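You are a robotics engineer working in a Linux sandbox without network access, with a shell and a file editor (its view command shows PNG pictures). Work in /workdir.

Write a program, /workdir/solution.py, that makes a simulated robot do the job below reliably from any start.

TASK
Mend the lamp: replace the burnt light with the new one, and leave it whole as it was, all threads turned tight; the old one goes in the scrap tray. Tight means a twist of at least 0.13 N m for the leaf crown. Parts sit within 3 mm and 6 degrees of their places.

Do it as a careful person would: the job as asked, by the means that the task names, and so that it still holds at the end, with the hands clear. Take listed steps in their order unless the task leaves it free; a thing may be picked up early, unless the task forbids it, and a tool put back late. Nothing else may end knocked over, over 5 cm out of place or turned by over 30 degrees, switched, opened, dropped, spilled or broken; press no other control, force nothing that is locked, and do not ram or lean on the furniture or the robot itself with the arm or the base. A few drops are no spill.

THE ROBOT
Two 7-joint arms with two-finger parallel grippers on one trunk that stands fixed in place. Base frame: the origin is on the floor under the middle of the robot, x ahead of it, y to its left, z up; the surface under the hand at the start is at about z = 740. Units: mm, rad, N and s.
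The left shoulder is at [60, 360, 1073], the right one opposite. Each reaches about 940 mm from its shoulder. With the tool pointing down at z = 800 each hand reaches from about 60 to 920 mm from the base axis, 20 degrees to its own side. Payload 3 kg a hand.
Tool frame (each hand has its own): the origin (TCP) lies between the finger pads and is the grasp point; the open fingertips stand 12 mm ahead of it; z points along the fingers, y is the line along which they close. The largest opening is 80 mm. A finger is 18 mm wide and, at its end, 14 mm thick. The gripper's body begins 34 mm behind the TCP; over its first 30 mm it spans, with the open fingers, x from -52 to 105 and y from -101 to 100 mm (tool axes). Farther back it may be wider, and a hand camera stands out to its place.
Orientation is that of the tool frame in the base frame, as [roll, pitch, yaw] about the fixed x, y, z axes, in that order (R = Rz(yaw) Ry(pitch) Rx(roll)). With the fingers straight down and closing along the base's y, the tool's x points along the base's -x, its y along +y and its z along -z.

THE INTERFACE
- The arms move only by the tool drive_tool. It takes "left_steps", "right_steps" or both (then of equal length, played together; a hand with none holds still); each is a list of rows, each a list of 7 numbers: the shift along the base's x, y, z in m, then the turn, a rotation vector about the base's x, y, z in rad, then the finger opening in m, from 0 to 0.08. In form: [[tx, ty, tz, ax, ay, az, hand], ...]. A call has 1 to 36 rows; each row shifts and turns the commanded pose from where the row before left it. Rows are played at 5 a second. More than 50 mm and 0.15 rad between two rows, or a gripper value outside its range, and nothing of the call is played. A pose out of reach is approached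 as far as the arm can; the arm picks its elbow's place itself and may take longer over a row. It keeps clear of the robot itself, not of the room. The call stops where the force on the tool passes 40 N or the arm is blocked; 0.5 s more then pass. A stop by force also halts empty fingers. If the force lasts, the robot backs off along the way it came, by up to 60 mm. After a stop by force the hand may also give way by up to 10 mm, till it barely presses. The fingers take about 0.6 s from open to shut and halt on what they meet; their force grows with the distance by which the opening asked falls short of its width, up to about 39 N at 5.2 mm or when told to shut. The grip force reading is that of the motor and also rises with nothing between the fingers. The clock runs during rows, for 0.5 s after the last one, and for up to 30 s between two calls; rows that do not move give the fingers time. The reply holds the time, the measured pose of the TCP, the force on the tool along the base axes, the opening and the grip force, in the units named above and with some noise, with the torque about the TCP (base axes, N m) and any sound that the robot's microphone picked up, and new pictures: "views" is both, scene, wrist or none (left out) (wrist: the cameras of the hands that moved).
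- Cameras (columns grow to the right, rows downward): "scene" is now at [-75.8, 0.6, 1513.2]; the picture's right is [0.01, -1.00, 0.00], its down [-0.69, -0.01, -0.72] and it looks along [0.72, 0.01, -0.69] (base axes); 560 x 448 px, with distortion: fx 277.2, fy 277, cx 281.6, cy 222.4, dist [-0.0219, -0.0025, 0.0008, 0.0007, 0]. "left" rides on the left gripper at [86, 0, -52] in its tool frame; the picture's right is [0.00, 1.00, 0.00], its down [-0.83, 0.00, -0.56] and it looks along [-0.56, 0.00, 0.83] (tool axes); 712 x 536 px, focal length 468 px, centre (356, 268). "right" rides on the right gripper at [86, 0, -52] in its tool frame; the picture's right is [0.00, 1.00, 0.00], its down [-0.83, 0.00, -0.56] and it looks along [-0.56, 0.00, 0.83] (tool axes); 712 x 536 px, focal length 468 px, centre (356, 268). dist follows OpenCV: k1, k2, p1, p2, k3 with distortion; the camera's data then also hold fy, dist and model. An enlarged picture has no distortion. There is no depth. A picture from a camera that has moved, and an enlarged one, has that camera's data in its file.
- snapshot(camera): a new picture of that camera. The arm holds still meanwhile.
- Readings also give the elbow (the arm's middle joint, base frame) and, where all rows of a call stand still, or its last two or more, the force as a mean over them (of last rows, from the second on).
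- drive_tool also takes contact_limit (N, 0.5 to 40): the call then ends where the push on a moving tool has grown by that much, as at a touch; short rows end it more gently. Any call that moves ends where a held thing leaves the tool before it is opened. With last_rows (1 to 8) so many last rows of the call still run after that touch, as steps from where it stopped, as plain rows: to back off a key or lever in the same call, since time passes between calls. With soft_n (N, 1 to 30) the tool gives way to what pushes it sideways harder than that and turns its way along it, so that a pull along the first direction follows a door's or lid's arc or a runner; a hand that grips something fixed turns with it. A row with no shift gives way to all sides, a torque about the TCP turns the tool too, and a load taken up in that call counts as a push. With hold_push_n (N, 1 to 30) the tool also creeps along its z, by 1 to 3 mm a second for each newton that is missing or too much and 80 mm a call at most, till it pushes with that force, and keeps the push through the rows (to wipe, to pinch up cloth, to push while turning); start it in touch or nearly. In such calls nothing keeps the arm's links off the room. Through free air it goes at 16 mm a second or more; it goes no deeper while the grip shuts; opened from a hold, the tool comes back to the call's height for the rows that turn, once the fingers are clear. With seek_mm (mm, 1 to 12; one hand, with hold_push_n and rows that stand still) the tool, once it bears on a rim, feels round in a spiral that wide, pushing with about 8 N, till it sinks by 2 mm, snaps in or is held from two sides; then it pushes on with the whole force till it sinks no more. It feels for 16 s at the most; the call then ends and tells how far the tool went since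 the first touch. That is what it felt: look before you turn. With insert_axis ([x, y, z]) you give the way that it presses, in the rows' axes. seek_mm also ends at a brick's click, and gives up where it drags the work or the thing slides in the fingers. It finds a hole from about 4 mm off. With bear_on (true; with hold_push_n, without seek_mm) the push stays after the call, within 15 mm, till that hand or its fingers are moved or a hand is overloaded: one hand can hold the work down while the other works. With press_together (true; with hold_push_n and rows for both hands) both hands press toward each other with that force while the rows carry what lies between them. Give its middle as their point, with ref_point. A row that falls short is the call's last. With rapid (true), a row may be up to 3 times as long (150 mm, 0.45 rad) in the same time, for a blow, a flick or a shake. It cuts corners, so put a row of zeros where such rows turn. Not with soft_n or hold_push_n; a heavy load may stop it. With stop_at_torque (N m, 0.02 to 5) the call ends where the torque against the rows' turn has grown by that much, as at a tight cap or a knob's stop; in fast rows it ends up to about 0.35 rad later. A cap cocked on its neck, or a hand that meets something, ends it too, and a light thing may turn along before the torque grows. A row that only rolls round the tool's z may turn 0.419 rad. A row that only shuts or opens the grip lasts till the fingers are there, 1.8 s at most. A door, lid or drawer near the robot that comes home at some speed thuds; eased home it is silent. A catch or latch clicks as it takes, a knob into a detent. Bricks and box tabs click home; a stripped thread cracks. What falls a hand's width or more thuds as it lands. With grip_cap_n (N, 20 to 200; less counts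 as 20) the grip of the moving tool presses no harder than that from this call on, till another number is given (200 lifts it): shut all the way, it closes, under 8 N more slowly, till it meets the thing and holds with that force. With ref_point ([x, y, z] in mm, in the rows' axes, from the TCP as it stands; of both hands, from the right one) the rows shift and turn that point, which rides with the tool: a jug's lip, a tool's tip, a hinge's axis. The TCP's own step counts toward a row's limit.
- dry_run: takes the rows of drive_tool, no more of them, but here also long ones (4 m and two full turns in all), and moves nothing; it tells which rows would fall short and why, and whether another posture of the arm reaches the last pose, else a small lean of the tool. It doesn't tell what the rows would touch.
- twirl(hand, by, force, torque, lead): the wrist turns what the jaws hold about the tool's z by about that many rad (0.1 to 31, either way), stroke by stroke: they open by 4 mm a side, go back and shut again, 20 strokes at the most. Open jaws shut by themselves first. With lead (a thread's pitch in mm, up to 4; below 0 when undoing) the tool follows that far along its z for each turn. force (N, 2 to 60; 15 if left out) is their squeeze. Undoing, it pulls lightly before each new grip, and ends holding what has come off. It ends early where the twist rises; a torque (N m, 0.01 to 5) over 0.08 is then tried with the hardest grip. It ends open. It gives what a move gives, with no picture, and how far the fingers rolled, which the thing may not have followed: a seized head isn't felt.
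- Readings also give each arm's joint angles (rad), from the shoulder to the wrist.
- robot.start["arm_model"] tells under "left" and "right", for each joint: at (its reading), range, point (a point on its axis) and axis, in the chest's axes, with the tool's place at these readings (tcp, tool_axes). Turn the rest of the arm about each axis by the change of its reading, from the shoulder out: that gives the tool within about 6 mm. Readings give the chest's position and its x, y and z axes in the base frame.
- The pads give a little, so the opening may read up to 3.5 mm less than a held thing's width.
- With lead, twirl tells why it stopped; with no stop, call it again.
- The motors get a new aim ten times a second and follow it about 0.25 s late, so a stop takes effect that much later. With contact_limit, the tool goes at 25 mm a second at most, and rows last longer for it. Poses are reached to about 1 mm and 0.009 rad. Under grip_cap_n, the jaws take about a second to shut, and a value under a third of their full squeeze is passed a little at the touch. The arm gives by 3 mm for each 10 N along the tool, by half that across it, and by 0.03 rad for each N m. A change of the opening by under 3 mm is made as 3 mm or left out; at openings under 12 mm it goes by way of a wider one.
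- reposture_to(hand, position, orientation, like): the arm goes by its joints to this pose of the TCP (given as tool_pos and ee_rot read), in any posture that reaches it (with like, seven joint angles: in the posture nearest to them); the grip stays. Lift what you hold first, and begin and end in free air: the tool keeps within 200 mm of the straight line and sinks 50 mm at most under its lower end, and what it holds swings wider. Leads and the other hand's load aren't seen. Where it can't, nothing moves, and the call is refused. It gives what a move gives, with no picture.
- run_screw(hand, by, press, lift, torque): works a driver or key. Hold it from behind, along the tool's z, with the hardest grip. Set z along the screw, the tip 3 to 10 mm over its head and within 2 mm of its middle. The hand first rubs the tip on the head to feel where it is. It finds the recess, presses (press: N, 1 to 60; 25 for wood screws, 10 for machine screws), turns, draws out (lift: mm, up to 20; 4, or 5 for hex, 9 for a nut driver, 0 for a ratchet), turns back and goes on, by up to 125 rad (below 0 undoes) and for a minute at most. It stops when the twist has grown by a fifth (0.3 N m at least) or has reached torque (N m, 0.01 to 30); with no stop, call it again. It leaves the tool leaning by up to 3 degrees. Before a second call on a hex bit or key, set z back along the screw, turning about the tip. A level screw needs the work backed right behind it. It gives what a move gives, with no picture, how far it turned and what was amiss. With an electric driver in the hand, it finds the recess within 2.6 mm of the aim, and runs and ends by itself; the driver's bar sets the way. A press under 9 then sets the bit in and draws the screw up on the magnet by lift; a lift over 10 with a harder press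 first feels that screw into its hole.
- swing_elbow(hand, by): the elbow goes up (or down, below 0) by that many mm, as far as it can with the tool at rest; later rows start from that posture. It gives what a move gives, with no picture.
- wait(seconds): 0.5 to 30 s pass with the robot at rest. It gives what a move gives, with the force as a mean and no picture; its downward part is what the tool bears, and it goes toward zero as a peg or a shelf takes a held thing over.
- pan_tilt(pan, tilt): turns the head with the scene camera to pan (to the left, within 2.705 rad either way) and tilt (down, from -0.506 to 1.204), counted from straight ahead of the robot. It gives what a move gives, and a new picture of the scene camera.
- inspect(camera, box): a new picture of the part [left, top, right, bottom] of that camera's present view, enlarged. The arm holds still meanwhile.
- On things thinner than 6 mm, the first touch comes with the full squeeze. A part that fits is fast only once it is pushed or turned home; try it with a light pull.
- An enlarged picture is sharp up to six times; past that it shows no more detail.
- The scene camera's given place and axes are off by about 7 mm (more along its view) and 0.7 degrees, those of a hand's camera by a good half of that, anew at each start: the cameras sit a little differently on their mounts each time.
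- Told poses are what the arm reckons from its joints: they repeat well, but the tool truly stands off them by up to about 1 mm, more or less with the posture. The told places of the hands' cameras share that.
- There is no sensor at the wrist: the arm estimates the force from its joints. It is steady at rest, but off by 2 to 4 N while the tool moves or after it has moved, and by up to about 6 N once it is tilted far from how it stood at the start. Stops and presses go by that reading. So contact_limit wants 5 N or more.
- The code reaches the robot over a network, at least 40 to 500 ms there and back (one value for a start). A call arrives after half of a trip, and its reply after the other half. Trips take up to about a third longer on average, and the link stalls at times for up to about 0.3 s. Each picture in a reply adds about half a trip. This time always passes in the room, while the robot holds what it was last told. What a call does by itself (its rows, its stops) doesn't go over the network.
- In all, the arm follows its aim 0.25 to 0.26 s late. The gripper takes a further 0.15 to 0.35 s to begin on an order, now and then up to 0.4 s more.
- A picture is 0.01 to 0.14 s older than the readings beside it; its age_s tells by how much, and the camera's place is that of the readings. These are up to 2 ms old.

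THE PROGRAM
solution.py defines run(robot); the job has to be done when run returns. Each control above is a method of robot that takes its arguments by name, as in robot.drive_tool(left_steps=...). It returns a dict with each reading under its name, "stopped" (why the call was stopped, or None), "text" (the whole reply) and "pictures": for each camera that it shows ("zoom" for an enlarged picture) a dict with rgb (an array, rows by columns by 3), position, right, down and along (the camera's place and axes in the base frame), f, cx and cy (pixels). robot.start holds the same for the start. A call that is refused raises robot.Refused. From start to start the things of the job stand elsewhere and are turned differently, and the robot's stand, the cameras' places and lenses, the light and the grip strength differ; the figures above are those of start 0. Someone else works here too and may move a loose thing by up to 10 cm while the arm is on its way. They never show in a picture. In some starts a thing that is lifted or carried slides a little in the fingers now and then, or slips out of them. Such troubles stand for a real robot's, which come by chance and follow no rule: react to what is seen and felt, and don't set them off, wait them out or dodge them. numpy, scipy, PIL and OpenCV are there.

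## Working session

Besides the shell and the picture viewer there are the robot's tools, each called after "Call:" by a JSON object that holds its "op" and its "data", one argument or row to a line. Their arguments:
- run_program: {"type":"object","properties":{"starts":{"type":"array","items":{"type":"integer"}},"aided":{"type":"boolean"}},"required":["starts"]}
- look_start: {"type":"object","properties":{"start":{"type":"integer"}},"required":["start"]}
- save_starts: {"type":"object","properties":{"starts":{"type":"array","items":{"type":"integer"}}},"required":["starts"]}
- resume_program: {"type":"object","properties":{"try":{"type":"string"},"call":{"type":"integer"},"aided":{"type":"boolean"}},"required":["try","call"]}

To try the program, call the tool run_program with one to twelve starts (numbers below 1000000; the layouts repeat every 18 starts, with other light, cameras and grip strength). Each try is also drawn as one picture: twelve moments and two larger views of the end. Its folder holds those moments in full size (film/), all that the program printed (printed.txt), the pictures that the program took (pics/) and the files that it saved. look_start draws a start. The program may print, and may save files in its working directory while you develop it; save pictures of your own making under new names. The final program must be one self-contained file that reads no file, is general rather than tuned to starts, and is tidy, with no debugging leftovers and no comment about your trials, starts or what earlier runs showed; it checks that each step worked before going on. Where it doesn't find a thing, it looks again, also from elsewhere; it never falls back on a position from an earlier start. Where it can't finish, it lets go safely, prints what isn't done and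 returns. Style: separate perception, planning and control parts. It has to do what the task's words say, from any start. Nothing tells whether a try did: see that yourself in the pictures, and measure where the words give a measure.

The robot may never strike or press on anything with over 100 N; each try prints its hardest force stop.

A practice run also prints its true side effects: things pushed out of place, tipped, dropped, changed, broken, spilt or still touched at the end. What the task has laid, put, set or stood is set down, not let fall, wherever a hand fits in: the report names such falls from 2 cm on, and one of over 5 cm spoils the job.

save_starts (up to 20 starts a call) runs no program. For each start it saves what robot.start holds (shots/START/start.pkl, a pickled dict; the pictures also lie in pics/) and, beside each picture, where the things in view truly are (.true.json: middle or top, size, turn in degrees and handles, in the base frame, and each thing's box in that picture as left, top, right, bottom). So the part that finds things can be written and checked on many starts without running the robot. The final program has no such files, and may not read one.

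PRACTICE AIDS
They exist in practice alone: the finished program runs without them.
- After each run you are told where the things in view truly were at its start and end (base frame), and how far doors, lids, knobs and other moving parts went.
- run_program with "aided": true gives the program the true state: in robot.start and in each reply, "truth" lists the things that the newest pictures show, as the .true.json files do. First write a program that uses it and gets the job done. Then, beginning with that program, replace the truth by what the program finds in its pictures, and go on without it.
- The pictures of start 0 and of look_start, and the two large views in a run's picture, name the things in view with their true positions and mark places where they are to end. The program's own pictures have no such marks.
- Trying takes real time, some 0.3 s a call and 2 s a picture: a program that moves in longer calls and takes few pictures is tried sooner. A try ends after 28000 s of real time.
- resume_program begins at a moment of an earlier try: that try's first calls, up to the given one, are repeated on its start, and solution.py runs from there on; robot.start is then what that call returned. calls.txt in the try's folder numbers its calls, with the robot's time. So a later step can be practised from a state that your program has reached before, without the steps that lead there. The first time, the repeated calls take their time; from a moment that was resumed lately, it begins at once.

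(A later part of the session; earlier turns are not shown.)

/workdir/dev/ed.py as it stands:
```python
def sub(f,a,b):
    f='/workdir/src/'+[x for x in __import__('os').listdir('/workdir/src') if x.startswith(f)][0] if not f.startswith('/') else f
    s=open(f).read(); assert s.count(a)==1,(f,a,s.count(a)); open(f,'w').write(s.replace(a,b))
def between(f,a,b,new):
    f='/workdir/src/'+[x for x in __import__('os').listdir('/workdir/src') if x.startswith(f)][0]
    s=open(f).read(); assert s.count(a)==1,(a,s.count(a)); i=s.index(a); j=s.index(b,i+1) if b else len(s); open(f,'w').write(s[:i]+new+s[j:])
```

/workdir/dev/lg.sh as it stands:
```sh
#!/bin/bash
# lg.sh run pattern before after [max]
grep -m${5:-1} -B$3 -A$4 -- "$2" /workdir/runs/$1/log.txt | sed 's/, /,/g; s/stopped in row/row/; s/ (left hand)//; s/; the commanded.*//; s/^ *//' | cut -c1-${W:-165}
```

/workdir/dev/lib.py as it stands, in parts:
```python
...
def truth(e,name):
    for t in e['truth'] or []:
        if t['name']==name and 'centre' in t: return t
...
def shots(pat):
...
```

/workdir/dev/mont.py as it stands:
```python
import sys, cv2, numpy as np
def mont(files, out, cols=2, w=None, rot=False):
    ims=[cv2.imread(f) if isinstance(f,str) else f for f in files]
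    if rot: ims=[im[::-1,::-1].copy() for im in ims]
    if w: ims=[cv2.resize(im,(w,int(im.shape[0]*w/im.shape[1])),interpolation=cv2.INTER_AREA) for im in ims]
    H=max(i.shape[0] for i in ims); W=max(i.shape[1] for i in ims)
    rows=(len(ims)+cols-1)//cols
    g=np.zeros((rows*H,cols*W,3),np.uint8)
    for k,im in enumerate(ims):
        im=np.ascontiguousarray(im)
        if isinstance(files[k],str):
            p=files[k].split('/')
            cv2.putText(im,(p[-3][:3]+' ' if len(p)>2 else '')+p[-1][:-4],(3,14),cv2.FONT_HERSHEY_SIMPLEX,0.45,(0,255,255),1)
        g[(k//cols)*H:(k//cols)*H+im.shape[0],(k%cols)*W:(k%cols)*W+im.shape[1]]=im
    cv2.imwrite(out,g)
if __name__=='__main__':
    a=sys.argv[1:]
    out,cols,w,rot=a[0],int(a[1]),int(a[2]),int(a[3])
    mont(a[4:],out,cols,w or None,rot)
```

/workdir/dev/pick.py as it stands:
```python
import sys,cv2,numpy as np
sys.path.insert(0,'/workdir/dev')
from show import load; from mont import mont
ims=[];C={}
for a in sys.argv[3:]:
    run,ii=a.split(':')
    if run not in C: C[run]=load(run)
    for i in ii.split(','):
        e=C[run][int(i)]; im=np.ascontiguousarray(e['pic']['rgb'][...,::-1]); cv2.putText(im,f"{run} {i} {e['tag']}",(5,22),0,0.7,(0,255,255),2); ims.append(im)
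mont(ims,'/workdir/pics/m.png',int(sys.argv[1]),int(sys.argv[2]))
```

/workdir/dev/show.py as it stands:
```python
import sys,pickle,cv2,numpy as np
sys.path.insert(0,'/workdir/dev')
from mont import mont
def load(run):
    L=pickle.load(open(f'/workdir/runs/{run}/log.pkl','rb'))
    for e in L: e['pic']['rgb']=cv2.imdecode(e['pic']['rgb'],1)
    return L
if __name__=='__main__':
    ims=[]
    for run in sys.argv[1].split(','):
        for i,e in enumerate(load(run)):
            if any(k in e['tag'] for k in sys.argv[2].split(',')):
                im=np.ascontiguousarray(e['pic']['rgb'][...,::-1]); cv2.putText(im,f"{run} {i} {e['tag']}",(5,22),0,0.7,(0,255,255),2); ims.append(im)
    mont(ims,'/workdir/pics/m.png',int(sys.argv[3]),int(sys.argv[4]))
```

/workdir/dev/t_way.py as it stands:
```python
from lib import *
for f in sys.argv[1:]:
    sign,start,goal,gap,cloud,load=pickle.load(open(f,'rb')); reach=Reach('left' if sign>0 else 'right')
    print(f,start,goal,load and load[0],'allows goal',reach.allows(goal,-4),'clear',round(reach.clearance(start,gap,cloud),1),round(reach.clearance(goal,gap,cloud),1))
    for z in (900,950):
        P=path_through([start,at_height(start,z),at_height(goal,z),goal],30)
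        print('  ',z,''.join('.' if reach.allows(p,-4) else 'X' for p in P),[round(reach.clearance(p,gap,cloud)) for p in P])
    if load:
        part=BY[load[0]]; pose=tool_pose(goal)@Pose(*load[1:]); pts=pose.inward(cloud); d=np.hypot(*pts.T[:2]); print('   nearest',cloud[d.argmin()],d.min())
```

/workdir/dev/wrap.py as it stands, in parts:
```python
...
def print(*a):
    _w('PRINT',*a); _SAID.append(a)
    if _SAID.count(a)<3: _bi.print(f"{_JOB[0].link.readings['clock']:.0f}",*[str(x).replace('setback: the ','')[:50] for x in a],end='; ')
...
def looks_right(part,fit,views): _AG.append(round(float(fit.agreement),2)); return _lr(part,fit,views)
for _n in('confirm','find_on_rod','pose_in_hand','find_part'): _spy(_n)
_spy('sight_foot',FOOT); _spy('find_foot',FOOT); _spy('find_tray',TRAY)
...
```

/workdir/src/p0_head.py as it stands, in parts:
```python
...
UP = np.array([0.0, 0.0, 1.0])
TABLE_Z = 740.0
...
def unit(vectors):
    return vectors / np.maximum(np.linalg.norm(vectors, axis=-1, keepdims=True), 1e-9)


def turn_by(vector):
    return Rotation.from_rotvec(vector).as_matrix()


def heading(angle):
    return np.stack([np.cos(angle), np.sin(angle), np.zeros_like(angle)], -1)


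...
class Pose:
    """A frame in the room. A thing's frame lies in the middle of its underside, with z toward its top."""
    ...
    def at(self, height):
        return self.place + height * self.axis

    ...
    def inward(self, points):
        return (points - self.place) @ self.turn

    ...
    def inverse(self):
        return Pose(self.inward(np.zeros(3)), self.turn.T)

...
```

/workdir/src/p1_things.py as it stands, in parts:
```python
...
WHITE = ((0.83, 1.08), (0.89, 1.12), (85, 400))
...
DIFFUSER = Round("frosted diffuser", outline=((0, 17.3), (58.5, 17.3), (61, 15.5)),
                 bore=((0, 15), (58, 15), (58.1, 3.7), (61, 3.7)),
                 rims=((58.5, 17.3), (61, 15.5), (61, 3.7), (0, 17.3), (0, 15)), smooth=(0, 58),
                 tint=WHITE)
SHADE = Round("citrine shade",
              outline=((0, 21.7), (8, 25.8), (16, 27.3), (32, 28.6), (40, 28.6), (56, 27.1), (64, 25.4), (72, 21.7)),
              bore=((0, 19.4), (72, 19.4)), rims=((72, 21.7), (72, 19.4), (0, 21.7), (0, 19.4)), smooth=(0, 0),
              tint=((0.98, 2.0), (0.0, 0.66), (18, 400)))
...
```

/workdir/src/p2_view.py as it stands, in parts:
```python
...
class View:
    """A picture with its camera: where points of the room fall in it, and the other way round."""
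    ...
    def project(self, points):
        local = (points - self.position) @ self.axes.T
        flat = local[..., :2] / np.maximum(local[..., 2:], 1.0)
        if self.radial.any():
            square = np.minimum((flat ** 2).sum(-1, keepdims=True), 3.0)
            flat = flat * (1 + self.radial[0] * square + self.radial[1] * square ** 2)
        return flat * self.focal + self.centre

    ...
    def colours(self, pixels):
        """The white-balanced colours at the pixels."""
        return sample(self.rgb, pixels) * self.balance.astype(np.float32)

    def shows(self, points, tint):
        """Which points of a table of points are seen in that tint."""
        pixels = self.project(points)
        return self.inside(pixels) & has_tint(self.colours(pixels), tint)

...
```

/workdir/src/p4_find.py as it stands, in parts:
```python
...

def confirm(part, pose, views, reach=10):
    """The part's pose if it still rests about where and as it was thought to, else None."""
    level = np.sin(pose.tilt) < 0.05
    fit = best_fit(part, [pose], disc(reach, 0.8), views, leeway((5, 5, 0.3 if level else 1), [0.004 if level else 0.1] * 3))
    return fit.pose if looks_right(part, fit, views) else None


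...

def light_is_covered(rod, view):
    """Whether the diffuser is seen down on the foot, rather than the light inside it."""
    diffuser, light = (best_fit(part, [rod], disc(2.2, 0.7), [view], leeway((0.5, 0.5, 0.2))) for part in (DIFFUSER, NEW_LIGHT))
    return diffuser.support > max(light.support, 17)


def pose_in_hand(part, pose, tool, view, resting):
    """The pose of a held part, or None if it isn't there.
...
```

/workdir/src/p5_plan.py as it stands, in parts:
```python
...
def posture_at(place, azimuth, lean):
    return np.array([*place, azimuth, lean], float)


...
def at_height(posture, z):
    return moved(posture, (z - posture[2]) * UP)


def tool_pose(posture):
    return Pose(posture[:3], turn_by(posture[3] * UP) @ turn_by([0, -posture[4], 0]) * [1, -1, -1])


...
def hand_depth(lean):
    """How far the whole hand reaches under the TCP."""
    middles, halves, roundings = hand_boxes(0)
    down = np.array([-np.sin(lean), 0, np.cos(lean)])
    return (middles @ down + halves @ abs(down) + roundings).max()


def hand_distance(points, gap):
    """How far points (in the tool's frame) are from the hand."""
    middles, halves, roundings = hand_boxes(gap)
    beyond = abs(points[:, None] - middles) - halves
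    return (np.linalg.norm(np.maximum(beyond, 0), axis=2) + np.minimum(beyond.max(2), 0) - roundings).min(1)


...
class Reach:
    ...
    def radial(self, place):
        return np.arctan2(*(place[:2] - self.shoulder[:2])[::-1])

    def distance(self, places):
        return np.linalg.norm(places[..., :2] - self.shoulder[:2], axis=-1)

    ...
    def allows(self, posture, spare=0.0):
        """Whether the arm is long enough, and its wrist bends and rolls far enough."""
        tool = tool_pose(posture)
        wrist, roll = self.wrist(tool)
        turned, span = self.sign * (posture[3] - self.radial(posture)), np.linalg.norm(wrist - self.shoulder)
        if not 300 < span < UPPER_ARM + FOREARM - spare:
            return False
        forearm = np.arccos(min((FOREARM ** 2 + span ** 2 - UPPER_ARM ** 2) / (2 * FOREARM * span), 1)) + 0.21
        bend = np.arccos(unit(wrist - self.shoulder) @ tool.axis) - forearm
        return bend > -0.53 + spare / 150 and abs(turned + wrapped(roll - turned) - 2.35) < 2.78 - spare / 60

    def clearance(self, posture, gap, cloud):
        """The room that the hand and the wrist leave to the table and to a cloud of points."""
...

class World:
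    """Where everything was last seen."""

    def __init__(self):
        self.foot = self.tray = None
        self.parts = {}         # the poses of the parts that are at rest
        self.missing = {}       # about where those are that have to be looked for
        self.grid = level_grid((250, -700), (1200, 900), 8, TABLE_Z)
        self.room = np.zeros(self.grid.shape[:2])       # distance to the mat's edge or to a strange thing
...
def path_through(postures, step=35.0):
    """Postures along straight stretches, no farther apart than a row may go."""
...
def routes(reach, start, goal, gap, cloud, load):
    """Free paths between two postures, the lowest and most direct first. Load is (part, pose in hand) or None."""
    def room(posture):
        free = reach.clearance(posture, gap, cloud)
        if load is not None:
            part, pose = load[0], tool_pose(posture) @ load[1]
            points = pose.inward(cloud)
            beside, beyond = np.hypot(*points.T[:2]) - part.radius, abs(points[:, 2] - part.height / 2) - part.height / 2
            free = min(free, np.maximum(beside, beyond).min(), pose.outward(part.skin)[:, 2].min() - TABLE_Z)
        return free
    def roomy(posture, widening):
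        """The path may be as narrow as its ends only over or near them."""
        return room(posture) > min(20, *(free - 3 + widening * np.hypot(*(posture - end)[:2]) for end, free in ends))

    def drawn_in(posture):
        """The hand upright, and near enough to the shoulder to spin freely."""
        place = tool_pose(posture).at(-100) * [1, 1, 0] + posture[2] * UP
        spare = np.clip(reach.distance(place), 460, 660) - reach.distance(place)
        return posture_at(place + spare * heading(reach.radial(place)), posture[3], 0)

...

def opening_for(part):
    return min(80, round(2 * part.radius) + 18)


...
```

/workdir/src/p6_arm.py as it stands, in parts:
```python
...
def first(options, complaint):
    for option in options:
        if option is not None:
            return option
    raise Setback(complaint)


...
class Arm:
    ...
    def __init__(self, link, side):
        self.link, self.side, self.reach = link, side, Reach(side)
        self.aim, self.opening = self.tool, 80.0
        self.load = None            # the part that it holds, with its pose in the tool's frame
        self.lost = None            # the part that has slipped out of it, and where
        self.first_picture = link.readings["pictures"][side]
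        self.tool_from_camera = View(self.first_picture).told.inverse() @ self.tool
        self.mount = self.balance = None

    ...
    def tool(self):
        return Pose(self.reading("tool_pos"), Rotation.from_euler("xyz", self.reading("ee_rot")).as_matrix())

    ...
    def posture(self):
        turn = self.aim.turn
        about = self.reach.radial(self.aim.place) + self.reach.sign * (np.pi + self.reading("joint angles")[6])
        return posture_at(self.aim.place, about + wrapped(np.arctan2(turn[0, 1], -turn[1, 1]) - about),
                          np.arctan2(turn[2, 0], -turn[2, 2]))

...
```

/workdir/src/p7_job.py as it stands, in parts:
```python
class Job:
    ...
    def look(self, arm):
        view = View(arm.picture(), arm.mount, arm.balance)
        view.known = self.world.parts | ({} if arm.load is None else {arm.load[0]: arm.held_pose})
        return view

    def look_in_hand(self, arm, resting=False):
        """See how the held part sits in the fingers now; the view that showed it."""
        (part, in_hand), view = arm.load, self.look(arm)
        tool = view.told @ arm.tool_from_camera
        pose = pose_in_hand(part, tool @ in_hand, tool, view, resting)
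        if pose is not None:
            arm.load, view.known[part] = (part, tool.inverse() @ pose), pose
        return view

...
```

```bash
cd /workdir && cat > dev/t_x.py <<'E'
from lib import *
np.set_printoptions(precision=5)
for run in ('012_start3','012_start1','012_start4','011_start5'):
  for side in('left','right'):
    D=[]
    for e in shots(run):
        if e['side']!=side: continue
        t=e['tool'].inverse()@e['view'].told; D.append([*t.place,*Rotation.from_matrix(t.turn).as_euler('zxy')])
        last=e
    if D: print(run,side,len(D),np.mean(D,0),np.std(D,0))
print({k:v for k,v in last['pic'].items() if k!='rgb'})
for s in (3,1,4,5):
    S=pickle.load(open(f'shots/{s}/start.pkl','rb'))
    for side in('left','right'):
        T=Pose(np.array(S[side+'_tool_pos']),Rotation.from_euler('xyz',S[side+'_ee_rot']).as_matrix()); t=T.inverse()@View(S['pictures'][side]).told; print(s,side,t.place,Rotation.from_matrix(t.turn).as_euler('zxy'),S['pictures'][side]['down'])
E
python dev/t_x.py; cat runs/012_start3/pics/000_left.json 2>/dev/null | head -c 600; ls runs/012_start3/pics | head -5
```

```text
012_start3 left 43 [ 86.41117   0.0911  -53.12333   1.57027   0.0012   -0.59548] [0.18844 0.17522 0.17572 0.00087 0.00072 0.00115]
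012_start3 right 4 [ 86.11393   0.36549 -51.62966   1.57013  -0.00145  -0.59463] [0.20148 0.11344 0.01931 0.00087 0.0005  0.00015]
012_start1 left 48 [ 86.43309   0.0085  -53.0565    1.57042   0.00199  -0.59665] [0.20936 0.23909 0.18274 0.00102 0.00069 0.00128]
012_start4 left 55 [ 86.40015   0.06949 -53.13848   1.56914   0.0012   -0.59697] [0.18213 0.25783 0.19622 0.00074 0.00096 0.00098]
011_start5 left 33 [ 86.39431   0.22313 -53.07143   1.57158   0.00025  -0.59644] [0.1798  0.2606  0.176   0.00073 0.00071 0.00059]
{'position': array([720.4, 172.9, 999.3]), 'right': array([-0.2678, -0.9635, -0.0001]), 'down': array([-0.9634,  0.2677, -0.0196]), 'along': array([ 0.0189, -0.0051, -0.9998]), 'f': 467.7, 'cx': 356.0, 'cy': 268.0, 'age_s': 0.042}
3 left [ 86.10668   0.06851 -53.22786] [ 1.5695   0.00042 -0.60013] [0.8264 0.0023 0.5631]
3 right [ 86.10004   0.07967 -51.79996] [ 1.57017 -0.00028 -0.59949] [ 0.8256 -0.0002  0.5642]
1 left [ 86.30541   0.03273 -52.62751] [ 1.57102 -0.00033 -0.60026] [ 0.8263 -0.0016  0.5632]
1 right [ 86.20004   0.01833 -51.60002] [ 1.57137 -0.00174 -0.59921] [ 0.8258 -0.0007  0.564 ]
4 left [ 86.59999  -0.01369 -53.00001] [ 1.57036 -0.00209 -0.59885] [ 0.826  -0.0001  0.5637]
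4 right [ 86.1962    0.24565 -52.17217] [ 1.56987 -0.00198 -0.59698] [ 0.8259 -0.0013  0.5638]
5 left [ 86.4001    0.11732 -53.10008] [ 1.571   -0.00023 -0.59804] [ 0.8264 -0.0004  0.563 ]
5 right [ 86.29975   0.61413 -51.60025] [ 1.57194  0.00017 -0.5984 ] [ 0.8262 -0.0006  0.5633]
{"position": [542.0, 249.9, 1183.2], "right": [-0.0024, 1.0, -0.0005], "down": [0.8264, 0.0023, 0.5631], "along": [0.5631, 0.001, -0.8264], "f": 467.7, "cx": 356.0, "cy": 268.0, "age_s": 0.043}000_left.json
000_left.png
000_right.json
000_right.png
000_scene.json
```

```bash
cd /workdir && W=330 dev/lg.sh 012_start2 'DRY' 4 12; ls runs/012_start2/*.pkl | head -3; python dev/t_way.py runs/012_start2/noway1.pkl; for r in 012_start1 012_start6 011_start0 012_start4 012_start3 012_start7 011_start2; do echo $r; grep -h 'pull_light>\(travel\|strain\)' runs/$r/log.txt | sed -n '1,2p;$p' | cut -c1-90; done
```

```text
#170 272 l close_in>feel [685.6,112.1,784.9] -1.98 0.719 e [-0.5,-0.5,-0.3] F [1.1,-0.6,0.6] Mz -0.19 g 45.6 
#171 274 l close_in>centre [686.6,113.4,784.8] -1.98 0.719 e [0.2,0.6,-0.4] F [0.9,-0.5,-0.2] Mz -0.19 g 45.6 
#172 275 l close_in>centre [685.8,112.3,785.0] -1.98 0.719 e [-0.3,-0.0,-0.2] F [1.0,-0.7,-1.7] Mz -0.18 g 45.6 
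#173 276 l grasp>set_opening [685.8,112.3,785.0] -1.98 0.719 e [-0.3,-0.0,-0.2] F [0.8,-0.7,-1.5] Mz -0.18 g 26.5 
DRY right right hand would fall short: row 17,18,19,20,21,22,23,24,25,26 (row 17: the arm would meet the other arm; short by 4.0 mm and 0.017 rad; another posture of the arm reaches the last pose)
DRY right right hand would fall short: row 19,20,21,22,23,24,25,26,28,29,30,31,32,33,34 (row 19: the arm would meet the other arm; short by 7.0 mm and 0.017 rad; another posture of the arm reaches the last pose)
DRY right right hand would fall short: row 17,18,19,20,21,22,23,24,25,26 (row 17: the arm would meet the other arm; short by 4.0 mm and 0.017 rad; another posture of the arm reaches the last pose)
DRY right right hand would fall short: row 19,20,21,22,23,24,25,26,28,29,30,31,32,33,34 (row 19: the arm would meet the other arm; short by 7.0 mm and 0.017 rad; another posture of the arm reaches the last pose)
#178 278 l pick>pull_light [685.8,112.3,785.0] -1.98 0.719 e [-0.3,-0.3,-0.2] F [0.9,-0.7,-1.6] Mz -0.19 g 26.5 
#179 279 l release>ease [685.8,112.3,785.0] -1.98 0.719 e [-0.3,-0.3,0.0] F [0.8,-0.4,-1.6] Mz -0.17 g 26.5 
#180 280 l release>set_opening [685.7,113.3,785.1] -1.98 0.719 e [-0.4,0.7,0.1] F [0.6,-1.9,-1.7] Mz -0.24 g 46.3 
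PRINT setback: the right hand finds no free way
#181 282 l recover>set_opening [685.6,113.2,785.1] -1.98 0.719 e [-0.5,0.6,0.1] F [0.8,-1.6,-1.9] Mz -0.25 g 76.4 
#182 288 l recover>feel [686.0,112.8,914.6] -1.98 0.719 e [-0.1,0.2,-0.4] F [0.8,0.1,-1.9] Mz -0.14 g 76.4 
#183 289 l close_in>set_opening [686.0,112.9,915.1] -1.98 0.719 e [-0.1,0.3,0.1] F [0.6,0.1,-1.9] Mz -0.14 g 46.3 
#185 290 l close_in>travel [686.1,113.4,883.6] -1.98 0.719 e [-0.0,0.8,-0.4] F [2.8,-1.4,0.8] Mz -0.16 g 46.3 
#186 PIC 32 scrap>pick>pull_light>close_in>confirm>look
runs/012_start2/log.pkl
runs/012_start2/noway1.pkl
runs/012_start2/noway10.pkl
runs/012_start2/noway1.pkl [ 400.  -500.  1090.    -1.2    0. ] [578.23  71.93 842.82   0.77   0.8 ] None allows goal True clear 50.0 50.0
   900 ....XXXXXXXXXXXX............. [50, 50, 50, 50, 50, 50, 50, 50, 50, 50, 50, 50, 50, 50, 50, 50, 50, 50, 50, 50, 50, 50, 50, 50, 50, 50, 41, 46, 50]
   950 ....XXXXXXXXXX............... [50, 50, 50, 50, 50, 50, 50, 50, 50, 50, 50, 50, 50, 50, 50, 50, 50, 50, 50, 50, 50, 50, 50, 50, 50, 50, 41, 47, 50]
012_start1
#164 258 r pull_light>travel [570.7, -83.4, 842.5] 1.41 0.806 e [-0.4, 0.4, -0.3] F [-1.6,
#166 260 r pull_light>travel [583.2, -15.0, 790.6] 1.41 0.806 e [0.4, -0.2, -0.2] F [-1.1,
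#179 277 l pull_light>strain [634.5, 13.2, 787.4] -1.64 0.721 e [-0.4, 0.3, 0.7] F [-0.3, 
012_start6
#183 326 r pull_light>travel [529.4, 116.5, 843.2] 0.81 0.803 e [-0.6, -0.2, 0.4] F [-2.3,
#185 328 r pull_light>travel [577.4, 167.3, 791.0] 0.82 0.801 e [-0.6, -0.3, 0.2] F [-3.0,
#199 349 l pull_light>strain [635.5, 162.6, 790.3] -1.93 0.716 e [-0.4, 0.5, 0.6] F [1.8, 
011_start0
#133 351 r pull_light>travel [630.4, 164.1, 842.2] 0.83 0.796 e [-0.1, -0.8, -0.6] F [1.7,
#135 353 r pull_light>travel [677.8, 216.3, 790.4] 0.83 0.796 e [0.1, -0.3, -0.4] F [0.5, 
#153 375 l pull_light>strain [735.4, 212.1, 791.2] -1.91 0.719 e [-0.3, 0.0, 0.0] F [1.4, 
012_start4
#164 279 r pull_light>travel [740.0, 57.0, 843.3] 1.58 0.801 e [-0.1, 0.3, 0.5] F [1.5, 0.
#166 281 r pull_light>travel [739.7, 126.7, 791.1] 1.58 0.801 e [0.3, -0.0, 0.3] F [1.4, -
#183 305 l pull_light>strain [785.2, 163.8, 791.9] -1.47 0.717 e [-0.5, 0.6, 0.7] F [1.0, 
012_start3
#264 409 r pull_light>travel [720.6, -82.5, 842.6] 1.41 0.805 e [-0.0, -0.5, -0.2] F [0.6,
#266 410 r pull_light>travel [731.9, -13.2, 790.8] 1.4 0.803 e [-0.5, -0.2, -0.0] F [0.6, 
#284 432 l pull_light>strain [783.9, 14.5, 791.6] -1.64 0.721 e [-0.6, -0.1, 0.4] F [1.2, 
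012_start7
#171 256 r pull_light>travel [620.0, -83.8, 842.3] 1.39 0.8 e [-0.3, -0.0, -0.5] F [-0.1, 
#173 257 r pull_light>travel [632.9, -14.8, 790.1] 1.39 0.799 e [-0.1, 0.1, -0.7] F [-0.8,
#188 276 l pull_light>strain [684.9, 12.2, 790.0] -1.51 0.794 e [-0.1, 0.2, 0.5] F [-0.5, 
011_start2
#142 325 r pull_light>travel [577.7, 72.1, 842.6] 0.77 0.802 e [-0.5, 0.1, -0.2] F [-2.9, 
#144 327 r pull_light>travel [628.1, 120.4, 791.0] 0.77 0.802 e [-0.4, -0.3, 0.2] F [-1.9,
#164 354 l pull_light>strain [685.5, 112.2, 793.8] -1.98 0.722 e [-0.6, -0.4, -0.4] F [1.8
```

```bash
cd /workdir/dev && cat > e6.py <<'E'
from ed import *
# --- tool pose: the reading itself
sub('p6','''        self.tool_from_camera = View(self.first_picture).told.inverse() @ self.tool
''','')
sub('p7','''        tool = view.told @ arm.tool_from_camera
        pose = pose_in_hand(part, tool @ in_hand, tool, view, resting)
        if pose is not None:
            arm.load, view.known[part] = (part, tool.inverse() @ pose), pose''','''        pose = pose_in_hand(part, arm.held_pose, arm.tool, view, resting)
        if pose is not None:
            arm.load, view.known[part] = (part, arm.tool.inverse() @ pose), pose''')
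sub('p7','(part, in_hand), view = arm.load, self.look(arm)','part, view = arm.load[0], self.look(arm)')
# --- naming
sub('p4','def confirm(part, pose, views, reach=10):','def find_again(part, pose, views, reach=10):')
sub('/workdir/dev/wrap.py',"('confirm','find_on_rod'","('find_again','find_on_rod'")
# --- shade check
sub('p4','''def light_is_covered(''','''def diffuser_in_mouth(shade, view):
    """Whether the diffuser's top shows just inside a shade at that pose, as it does in the whole lamp."""
    beyond = np.arctan2(*(shade.place - view.position)[1::-1])
    far_half = shade.at(DIFFUSER.height) + np.array([8, 10, 12])[:, None, None] * heading(beyond + np.linspace(-1.2, 1.2, 15))
    return view.shows(far_half, DIFFUSER.tint).mean() > 0.4


def light_is_covered(''')
# --- wrist shape
between('p5','''        tool = tool_pose(posture)
        wrist, near = self.wrist(tool)[0], tool.inward(cloud)''','class World','''        tool = tool_pose(posture)
        wrist, near = self.wrist(tool)[0], tool.inward(cloud)
        near = near[((near - [30, 0, -110]) ** 2).sum(1) < 210 ** 2]
        hinge = unit(np.cross(wrist - tool.place, tool.axis))
        from_hinge = cloud - wrist - np.clip((cloud - wrist) @ hinge, -70, 70)[:, None] * hinge
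        return min(hand_distance(near, gap).min(initial=50), tool.place[2] - hand_depth(posture[4]) - TABLE_Z,
                   np.linalg.norm(from_hinge, axis=1).min() - 64, wrist[2] - 68 - TABLE_Z)


''')
# --- routes
between('p5','    def drawn_in(posture):','def opening_for','''    def approaches(end, z):
        """The ways from an end to a level: none, straight, or to where the upright hand can spin freely."""
        place = tool_pose(end).at(-100) * [1, 1, 0] + z * UP
        place += (np.clip(reach.distance(place), 460, 660) - reach.distance(place)) * heading(reach.radial(place))
        upright = posture_at(place, end[3] + reach.radial(place) - reach.radial(end), 0)
        return [[], [at_height(end, z)], [upright], [at_height(end, min(z, end[2] + 40)), upright], [at_height(end, z), upright]]

    ends = [(start, room(start)), (goal, room(goal))]
    ways = [[start, *out, *back[::-1], goal] for z in (max(start[2], goal[2]), 850, 900, 950, 1010)
            for out, back in itertools.product(approaches(start, z), approaches(goal, z))]
    ways = {np.round(path_through(way)).tobytes(): way for way in ways}
    for widening, key in itertools.product((0.2, 0.02), sorted(ways, key=len)):
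        if key in ways:
            path = path_through(ways[key])
            reached = itertools.dropwhile(lambda allowed: not allowed, (reach.allows(posture, -4) for posture in path))
            if all(reached) and all(roomy(posture, widening) for posture in path_through(ways[key], 15)):
                del ways[key]
                yield path


''')
sub('p5','Free paths between two postures, the lowest and most direct first.','Free paths between two postures, the roomiest and shortest first.')
E
python e6.py; cd ..; grep -n "confirm(" src/*.py; cat > dev/t_x.py <<'E'
from lib import *
for pat in('012*','011*'):
  for e in shots(pat):
    if e['load'] and e['load'][0] is SHADE and ('lift look_in_hand' in e['tag'] or 'pick look_in' in e['tag']):
        view=e['view']; shade=e['tool']@e['load'][1]
        beyond = np.arctan2(*(shade.place - view.position)[1::-1])
        far_half = shade.at(DIFFUSER.height) + np.array([8, 10, 12])[:, None, None] * heading(beyond + np.linspace(-1.2, 1.2, 15))
        px=view.project(far_half)
        print(e['run'],e['i'],e['tag'][:20],round(view.shows(far_half,WHITE).mean(),2),np.median(view.colours(px),(0,1)),px.mean((0,1)))
E
python dev/t_x.py; python dev/pick.py 4 400 012_start3:19,20 012_start1:19,20
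```

```text
src/p7_job.py:156:        shift = (self.confirm(arm, part).place - before.place) * [1, 1, 0] * (not self.world.seated(part))
src/p7_job.py:166:    def confirm(self, arm, part):
src/p7_job.py:168:        pose = confirm(part, self.world.parts[part], [self.look(arm)])
src/p7_job.py:273:        self.confirm(arm, part)
012_start1 19 take_off pick look_i 0.0 [56.63 52.33 51.57] [377.34 519.08]
012_start1 20 take_off park carry  0.0 [29.66 16.17  0.99] [375.77 517.68]
012_start1 42 put_on thread fetch  0.0 [29.66 15.22  0.  ] [377.43 525.99]
012_start2 22 take_off pick look_i 0.0 [48.   37.47 37.74] [346.58 518.39]
012_start2 23 take_off park carry  0.0 [30.12 17.29  0.  ] [350.88 517.13]
012_start3 19 take_off pick look_i 0.0 [43.29 40.75 41.31] [362.96 539.56]
012_start3 20 take_off park carry  0.0 [45.18 46.57 51.15] [361.58 542.61]
012_start3 22 take_off pick look_i 0.31 [154.35 163.98 172.13] [362.28 540.89]
012_start3 23 take_off park carry  0.49 [164.71 174.65 180.98] [363.   534.12]
012_start3 25 take_off pick look_i 0.4 [157.18 166.89 178.03] [360.42 537.61]
012_start3 26 take_off park carry  0.0 [34.82 19.41  0.  ] [362.79 523.66]
012_start3 28 take_off pick look_i 0.33 [123.29 126.14 133.77] [360.85 540.36]
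012_start3 29 take_off park carry  1.0 [149.65 160.1  174.1 ] [361.74 500.41]
012_start3 31 take_off pick look_i 0.69 [160.   172.71 182.95] [361.45 529.19]
012_start3 32 take_off park carry  0.0 [32.   17.47  0.  ] [361.27 542.86]
012_start3 36 take_off pick look_i 0.0 [58.35 53.37 49.18] [360.54 534.11]
012_start3 37 take_off park carry  0.0 [34.82 19.41  0.98] [357.66 539.23]
012_start4 19 take_off pick look_i 0.0 [41.9  41.26 35.04] [367.99 514.79]
012_start4 20 take_off park carry  0.0 [33.33 19.6   1.06] [367.55 515.48]
012_start4 49 put_on thread fetch  0.0 [33.33 17.54  0.  ] [366.73 513.67]
012_start6 24 take_off pick look_i 0.0 [41.21 38.5  37.85] [354.72 512.09]
012_start6 25 take_off park carry  0.0 [29.09 16.62  0.92] [354.57 513.2 ]
012_start6 55 put_on thread fetch  0.0 [29.9  16.62  0.92] [354.92 510.68]
012_start7 21 take_off pick look_i 0.0 [55.   45.8  48.22] [375.53 549.34]
012_start7 22 take_off park carry  0.0 [31.   17.04  1.12] [375.14 549.71]
011_start0 21 take_off park carry  0.0 [28.   15.64  1.08] [354.57 522.52]
011_start1 21 take_off park carry  0.0 [32.36 18.08  0.99] [376.88 522.03]
011_start2 24 take_off park carry  0.0 [29.18 16.5   0.  ] [350.38 518.8 ]
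011_start3 21 take_off park carry  0.0 [26.35 14.55  0.98] [361.3  550.65]
011_start4 22 take_off park carry  0.0 [30.48 16.33  1.06] [366.03 515.98]
011_start5 21 take_off park carry  0.0 [26.67 14.    1.11] [361.19 516.37]
```

View /workdir/pics/m.png

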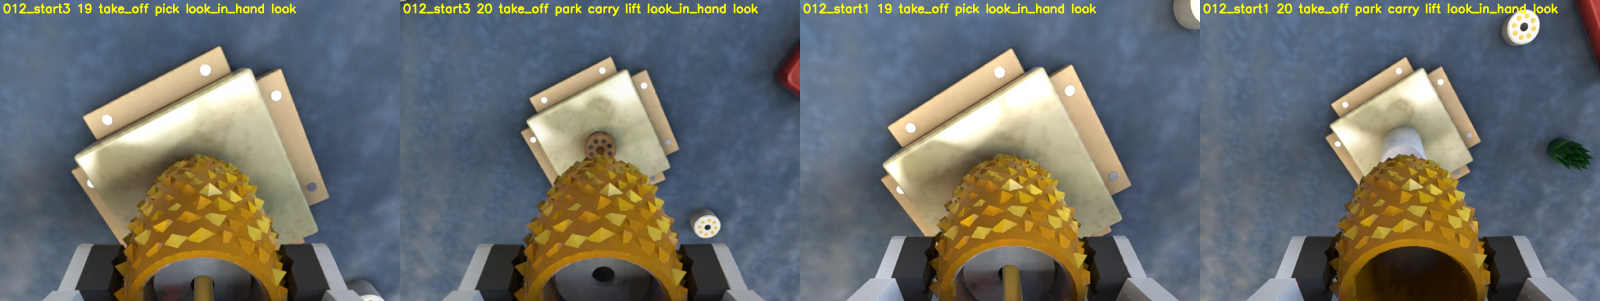

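```bash
cd /workdir/dev && python - <<'E'
from ed import *
between('p4','def diffuser_in_mouth','def light_is_covered','')
E
cd ..; cat > dev/t_x.py <<'E'
from lib import *
for pat in('012*','011*'):
  for e in shots(pat):
    if 'take_off' not in e['tag'] or not truth(e,SHADE.name) or not truth(e,'marble lamp foot'): continue
    v=e['view']; az=np.arctan2(e['R'][0,1],-e['R'][1,1]); R=turn_by(-az*UP)[:2,:2]; c=np.array(truth(e,'marble lamp foot')['centre'][:2]); s=np.array(truth(e,SHADE.name)['centre'][:2])
    if e['load'] and e['load'][0] is SHADE and 'pick look_in' in e['tag']:
        p=pose_in_hand(SHADE,e['tool']@e['load'][1],e['tool'],v,True); k='  hand'
    elif not e['load'] and 'close_in confirm' in e['tag'] and e['gap']>70: p=find_again(SHADE,e['parts'][SHADE],[v]); k='hover '
    else: continue
    if p: print(e['run'],e['i'],k,'shade-rod est',R@(p.at(30)-e['foot'].place)[:2],'true',R@(s-c),'roderr',R@(e['foot'].place[:2]-c),'tcp-rod',(R@(e['tool'].place[:2]-c))[1].round(1))
E
python dev/t_x.py
```

```text
012_start1 18 hover  shade-rod est [0.74 0.58] true [0. 0.] roderr [-1.09 -0.78] tcp-rod -1.1
012_start1 19   hand shade-rod est [0.44 0.41] true [0. 0.] roderr [-1.09 -0.78] tcp-rod -0.6
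012_start2 21 hover  shade-rod est [-0.08  0.32] true [0. 0.] roderr [ 0.   -0.21] tcp-rod -0.3
012_start2 22   hand shade-rod est [-0.01 -0.18] true [0. 0.] roderr [ 0.   -0.21] tcp-rod 0.3
012_start3 18 hover  shade-rod est [-0.25  0.35] true [0.9  0.43] roderr [-0.24  0.98] tcp-rod 0.9
012_start3 19   hand shade-rod est [-0.04  0.4 ] true [0.9  0.43] roderr [-0.24  0.98] tcp-rod 1.0
012_start3 21 hover  shade-rod est [-0.05  0.56] true [2.7 1.3] roderr [-0.24  0.98] tcp-rod 0.6
012_start3 22   hand shade-rod est [ 1.42 -0.64] true [ 2.24 -0.03] roderr [-0.24  0.98] tcp-rod 0.3
012_start3 24 hover  shade-rod est [-1.53  0.73] true [1.8  0.87] roderr [-0.24  0.98] tcp-rod -0.0
012_start3 25   hand shade-rod est [ 3.94 -0.5 ] true [ 4.47 -0.08] roderr [-0.23  0.98] tcp-rod 0.3
012_start3 27 hover  shade-rod est [1.16 1.09] true [-4.47  0.07] roderr [-0.24  0.98] tcp-rod 1.3
012_start3 28   hand shade-rod est [-4.93  0.75] true [-4.   1.4] roderr [-0.24  0.98] tcp-rod 2.0
012_start3 30 hover  shade-rod est [-4.09  0.21] true [0.9  0.43] roderr [-0.23  0.98] tcp-rod 0.5
012_start3 31   hand shade-rod est [0.35 0.38] true [1.8  0.87] roderr [-0.24  0.98] tcp-rod 1.5
012_start3 35 hover  shade-rod est [0.28 1.72] true [0.04 2.24] roderr [-1.34  1.18] tcp-rod 2.5
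012_start3 36   hand shade-rod est [-0.17  2.19] true [0.47 1.33] roderr [-0.91  0.28] tcp-rod 2.0
012_start4 18 hover  shade-rod est [-0.3   0.68] true [0.7  1.23] roderr [0.91 0.46] tcp-rod 0.9
012_start4 19   hand shade-rod est [-0.2  -0.37] true [0.96 0.27] roderr [0.91 0.46] tcp-rod 0.4
012_start6 23 hover  shade-rod est [-0.2  -0.45] true [0. 0.] roderr [-0.24  0.24] tcp-rod 0.6
012_start6 24   hand shade-rod est [ 0.02 -0.11] true [0. 0.] roderr [-0.24  0.24] tcp-rod 0.1
012_start7 20 hover  shade-rod est [-0.55 -0.28] true [0. 0.] roderr [0.15 0.11] tcp-rod -0.0
012_start7 21   hand shade-rod est [-0.43 -0.21] true [0. 0.] roderr [0.15 0.11] tcp-rod 0.0
011_start0 19 hover  shade-rod est [-0.22  0.12] true [0. 0.] roderr [-0.18 -0.81] tcp-rod -1.1
011_start1 19 hover  shade-rod est [0.13 0.25] true [0.34 1.37] roderr [-0.35  0.17] tcp-rod -0.0
011_start2 22 hover  shade-rod est [-0.58 -0.11] true [0. 0.] roderr [-0.04 -0.14] tcp-rod -0.7
011_start3 19 hover  shade-rod est [-1.03 -0.43] true [0. 0.] roderr [-0.1   0.86] tcp-rod 0.8
011_start4 20 hover  shade-rod est [-0.77  0.03] true [0. 0.] roderr [0.93 0.54] tcp-rod 0.2
011_start5 19 hover  shade-rod est [-0.3   0.21] true [0. 0.] roderr [ 0.52 -0.2 ] tcp-rod -0.5
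```

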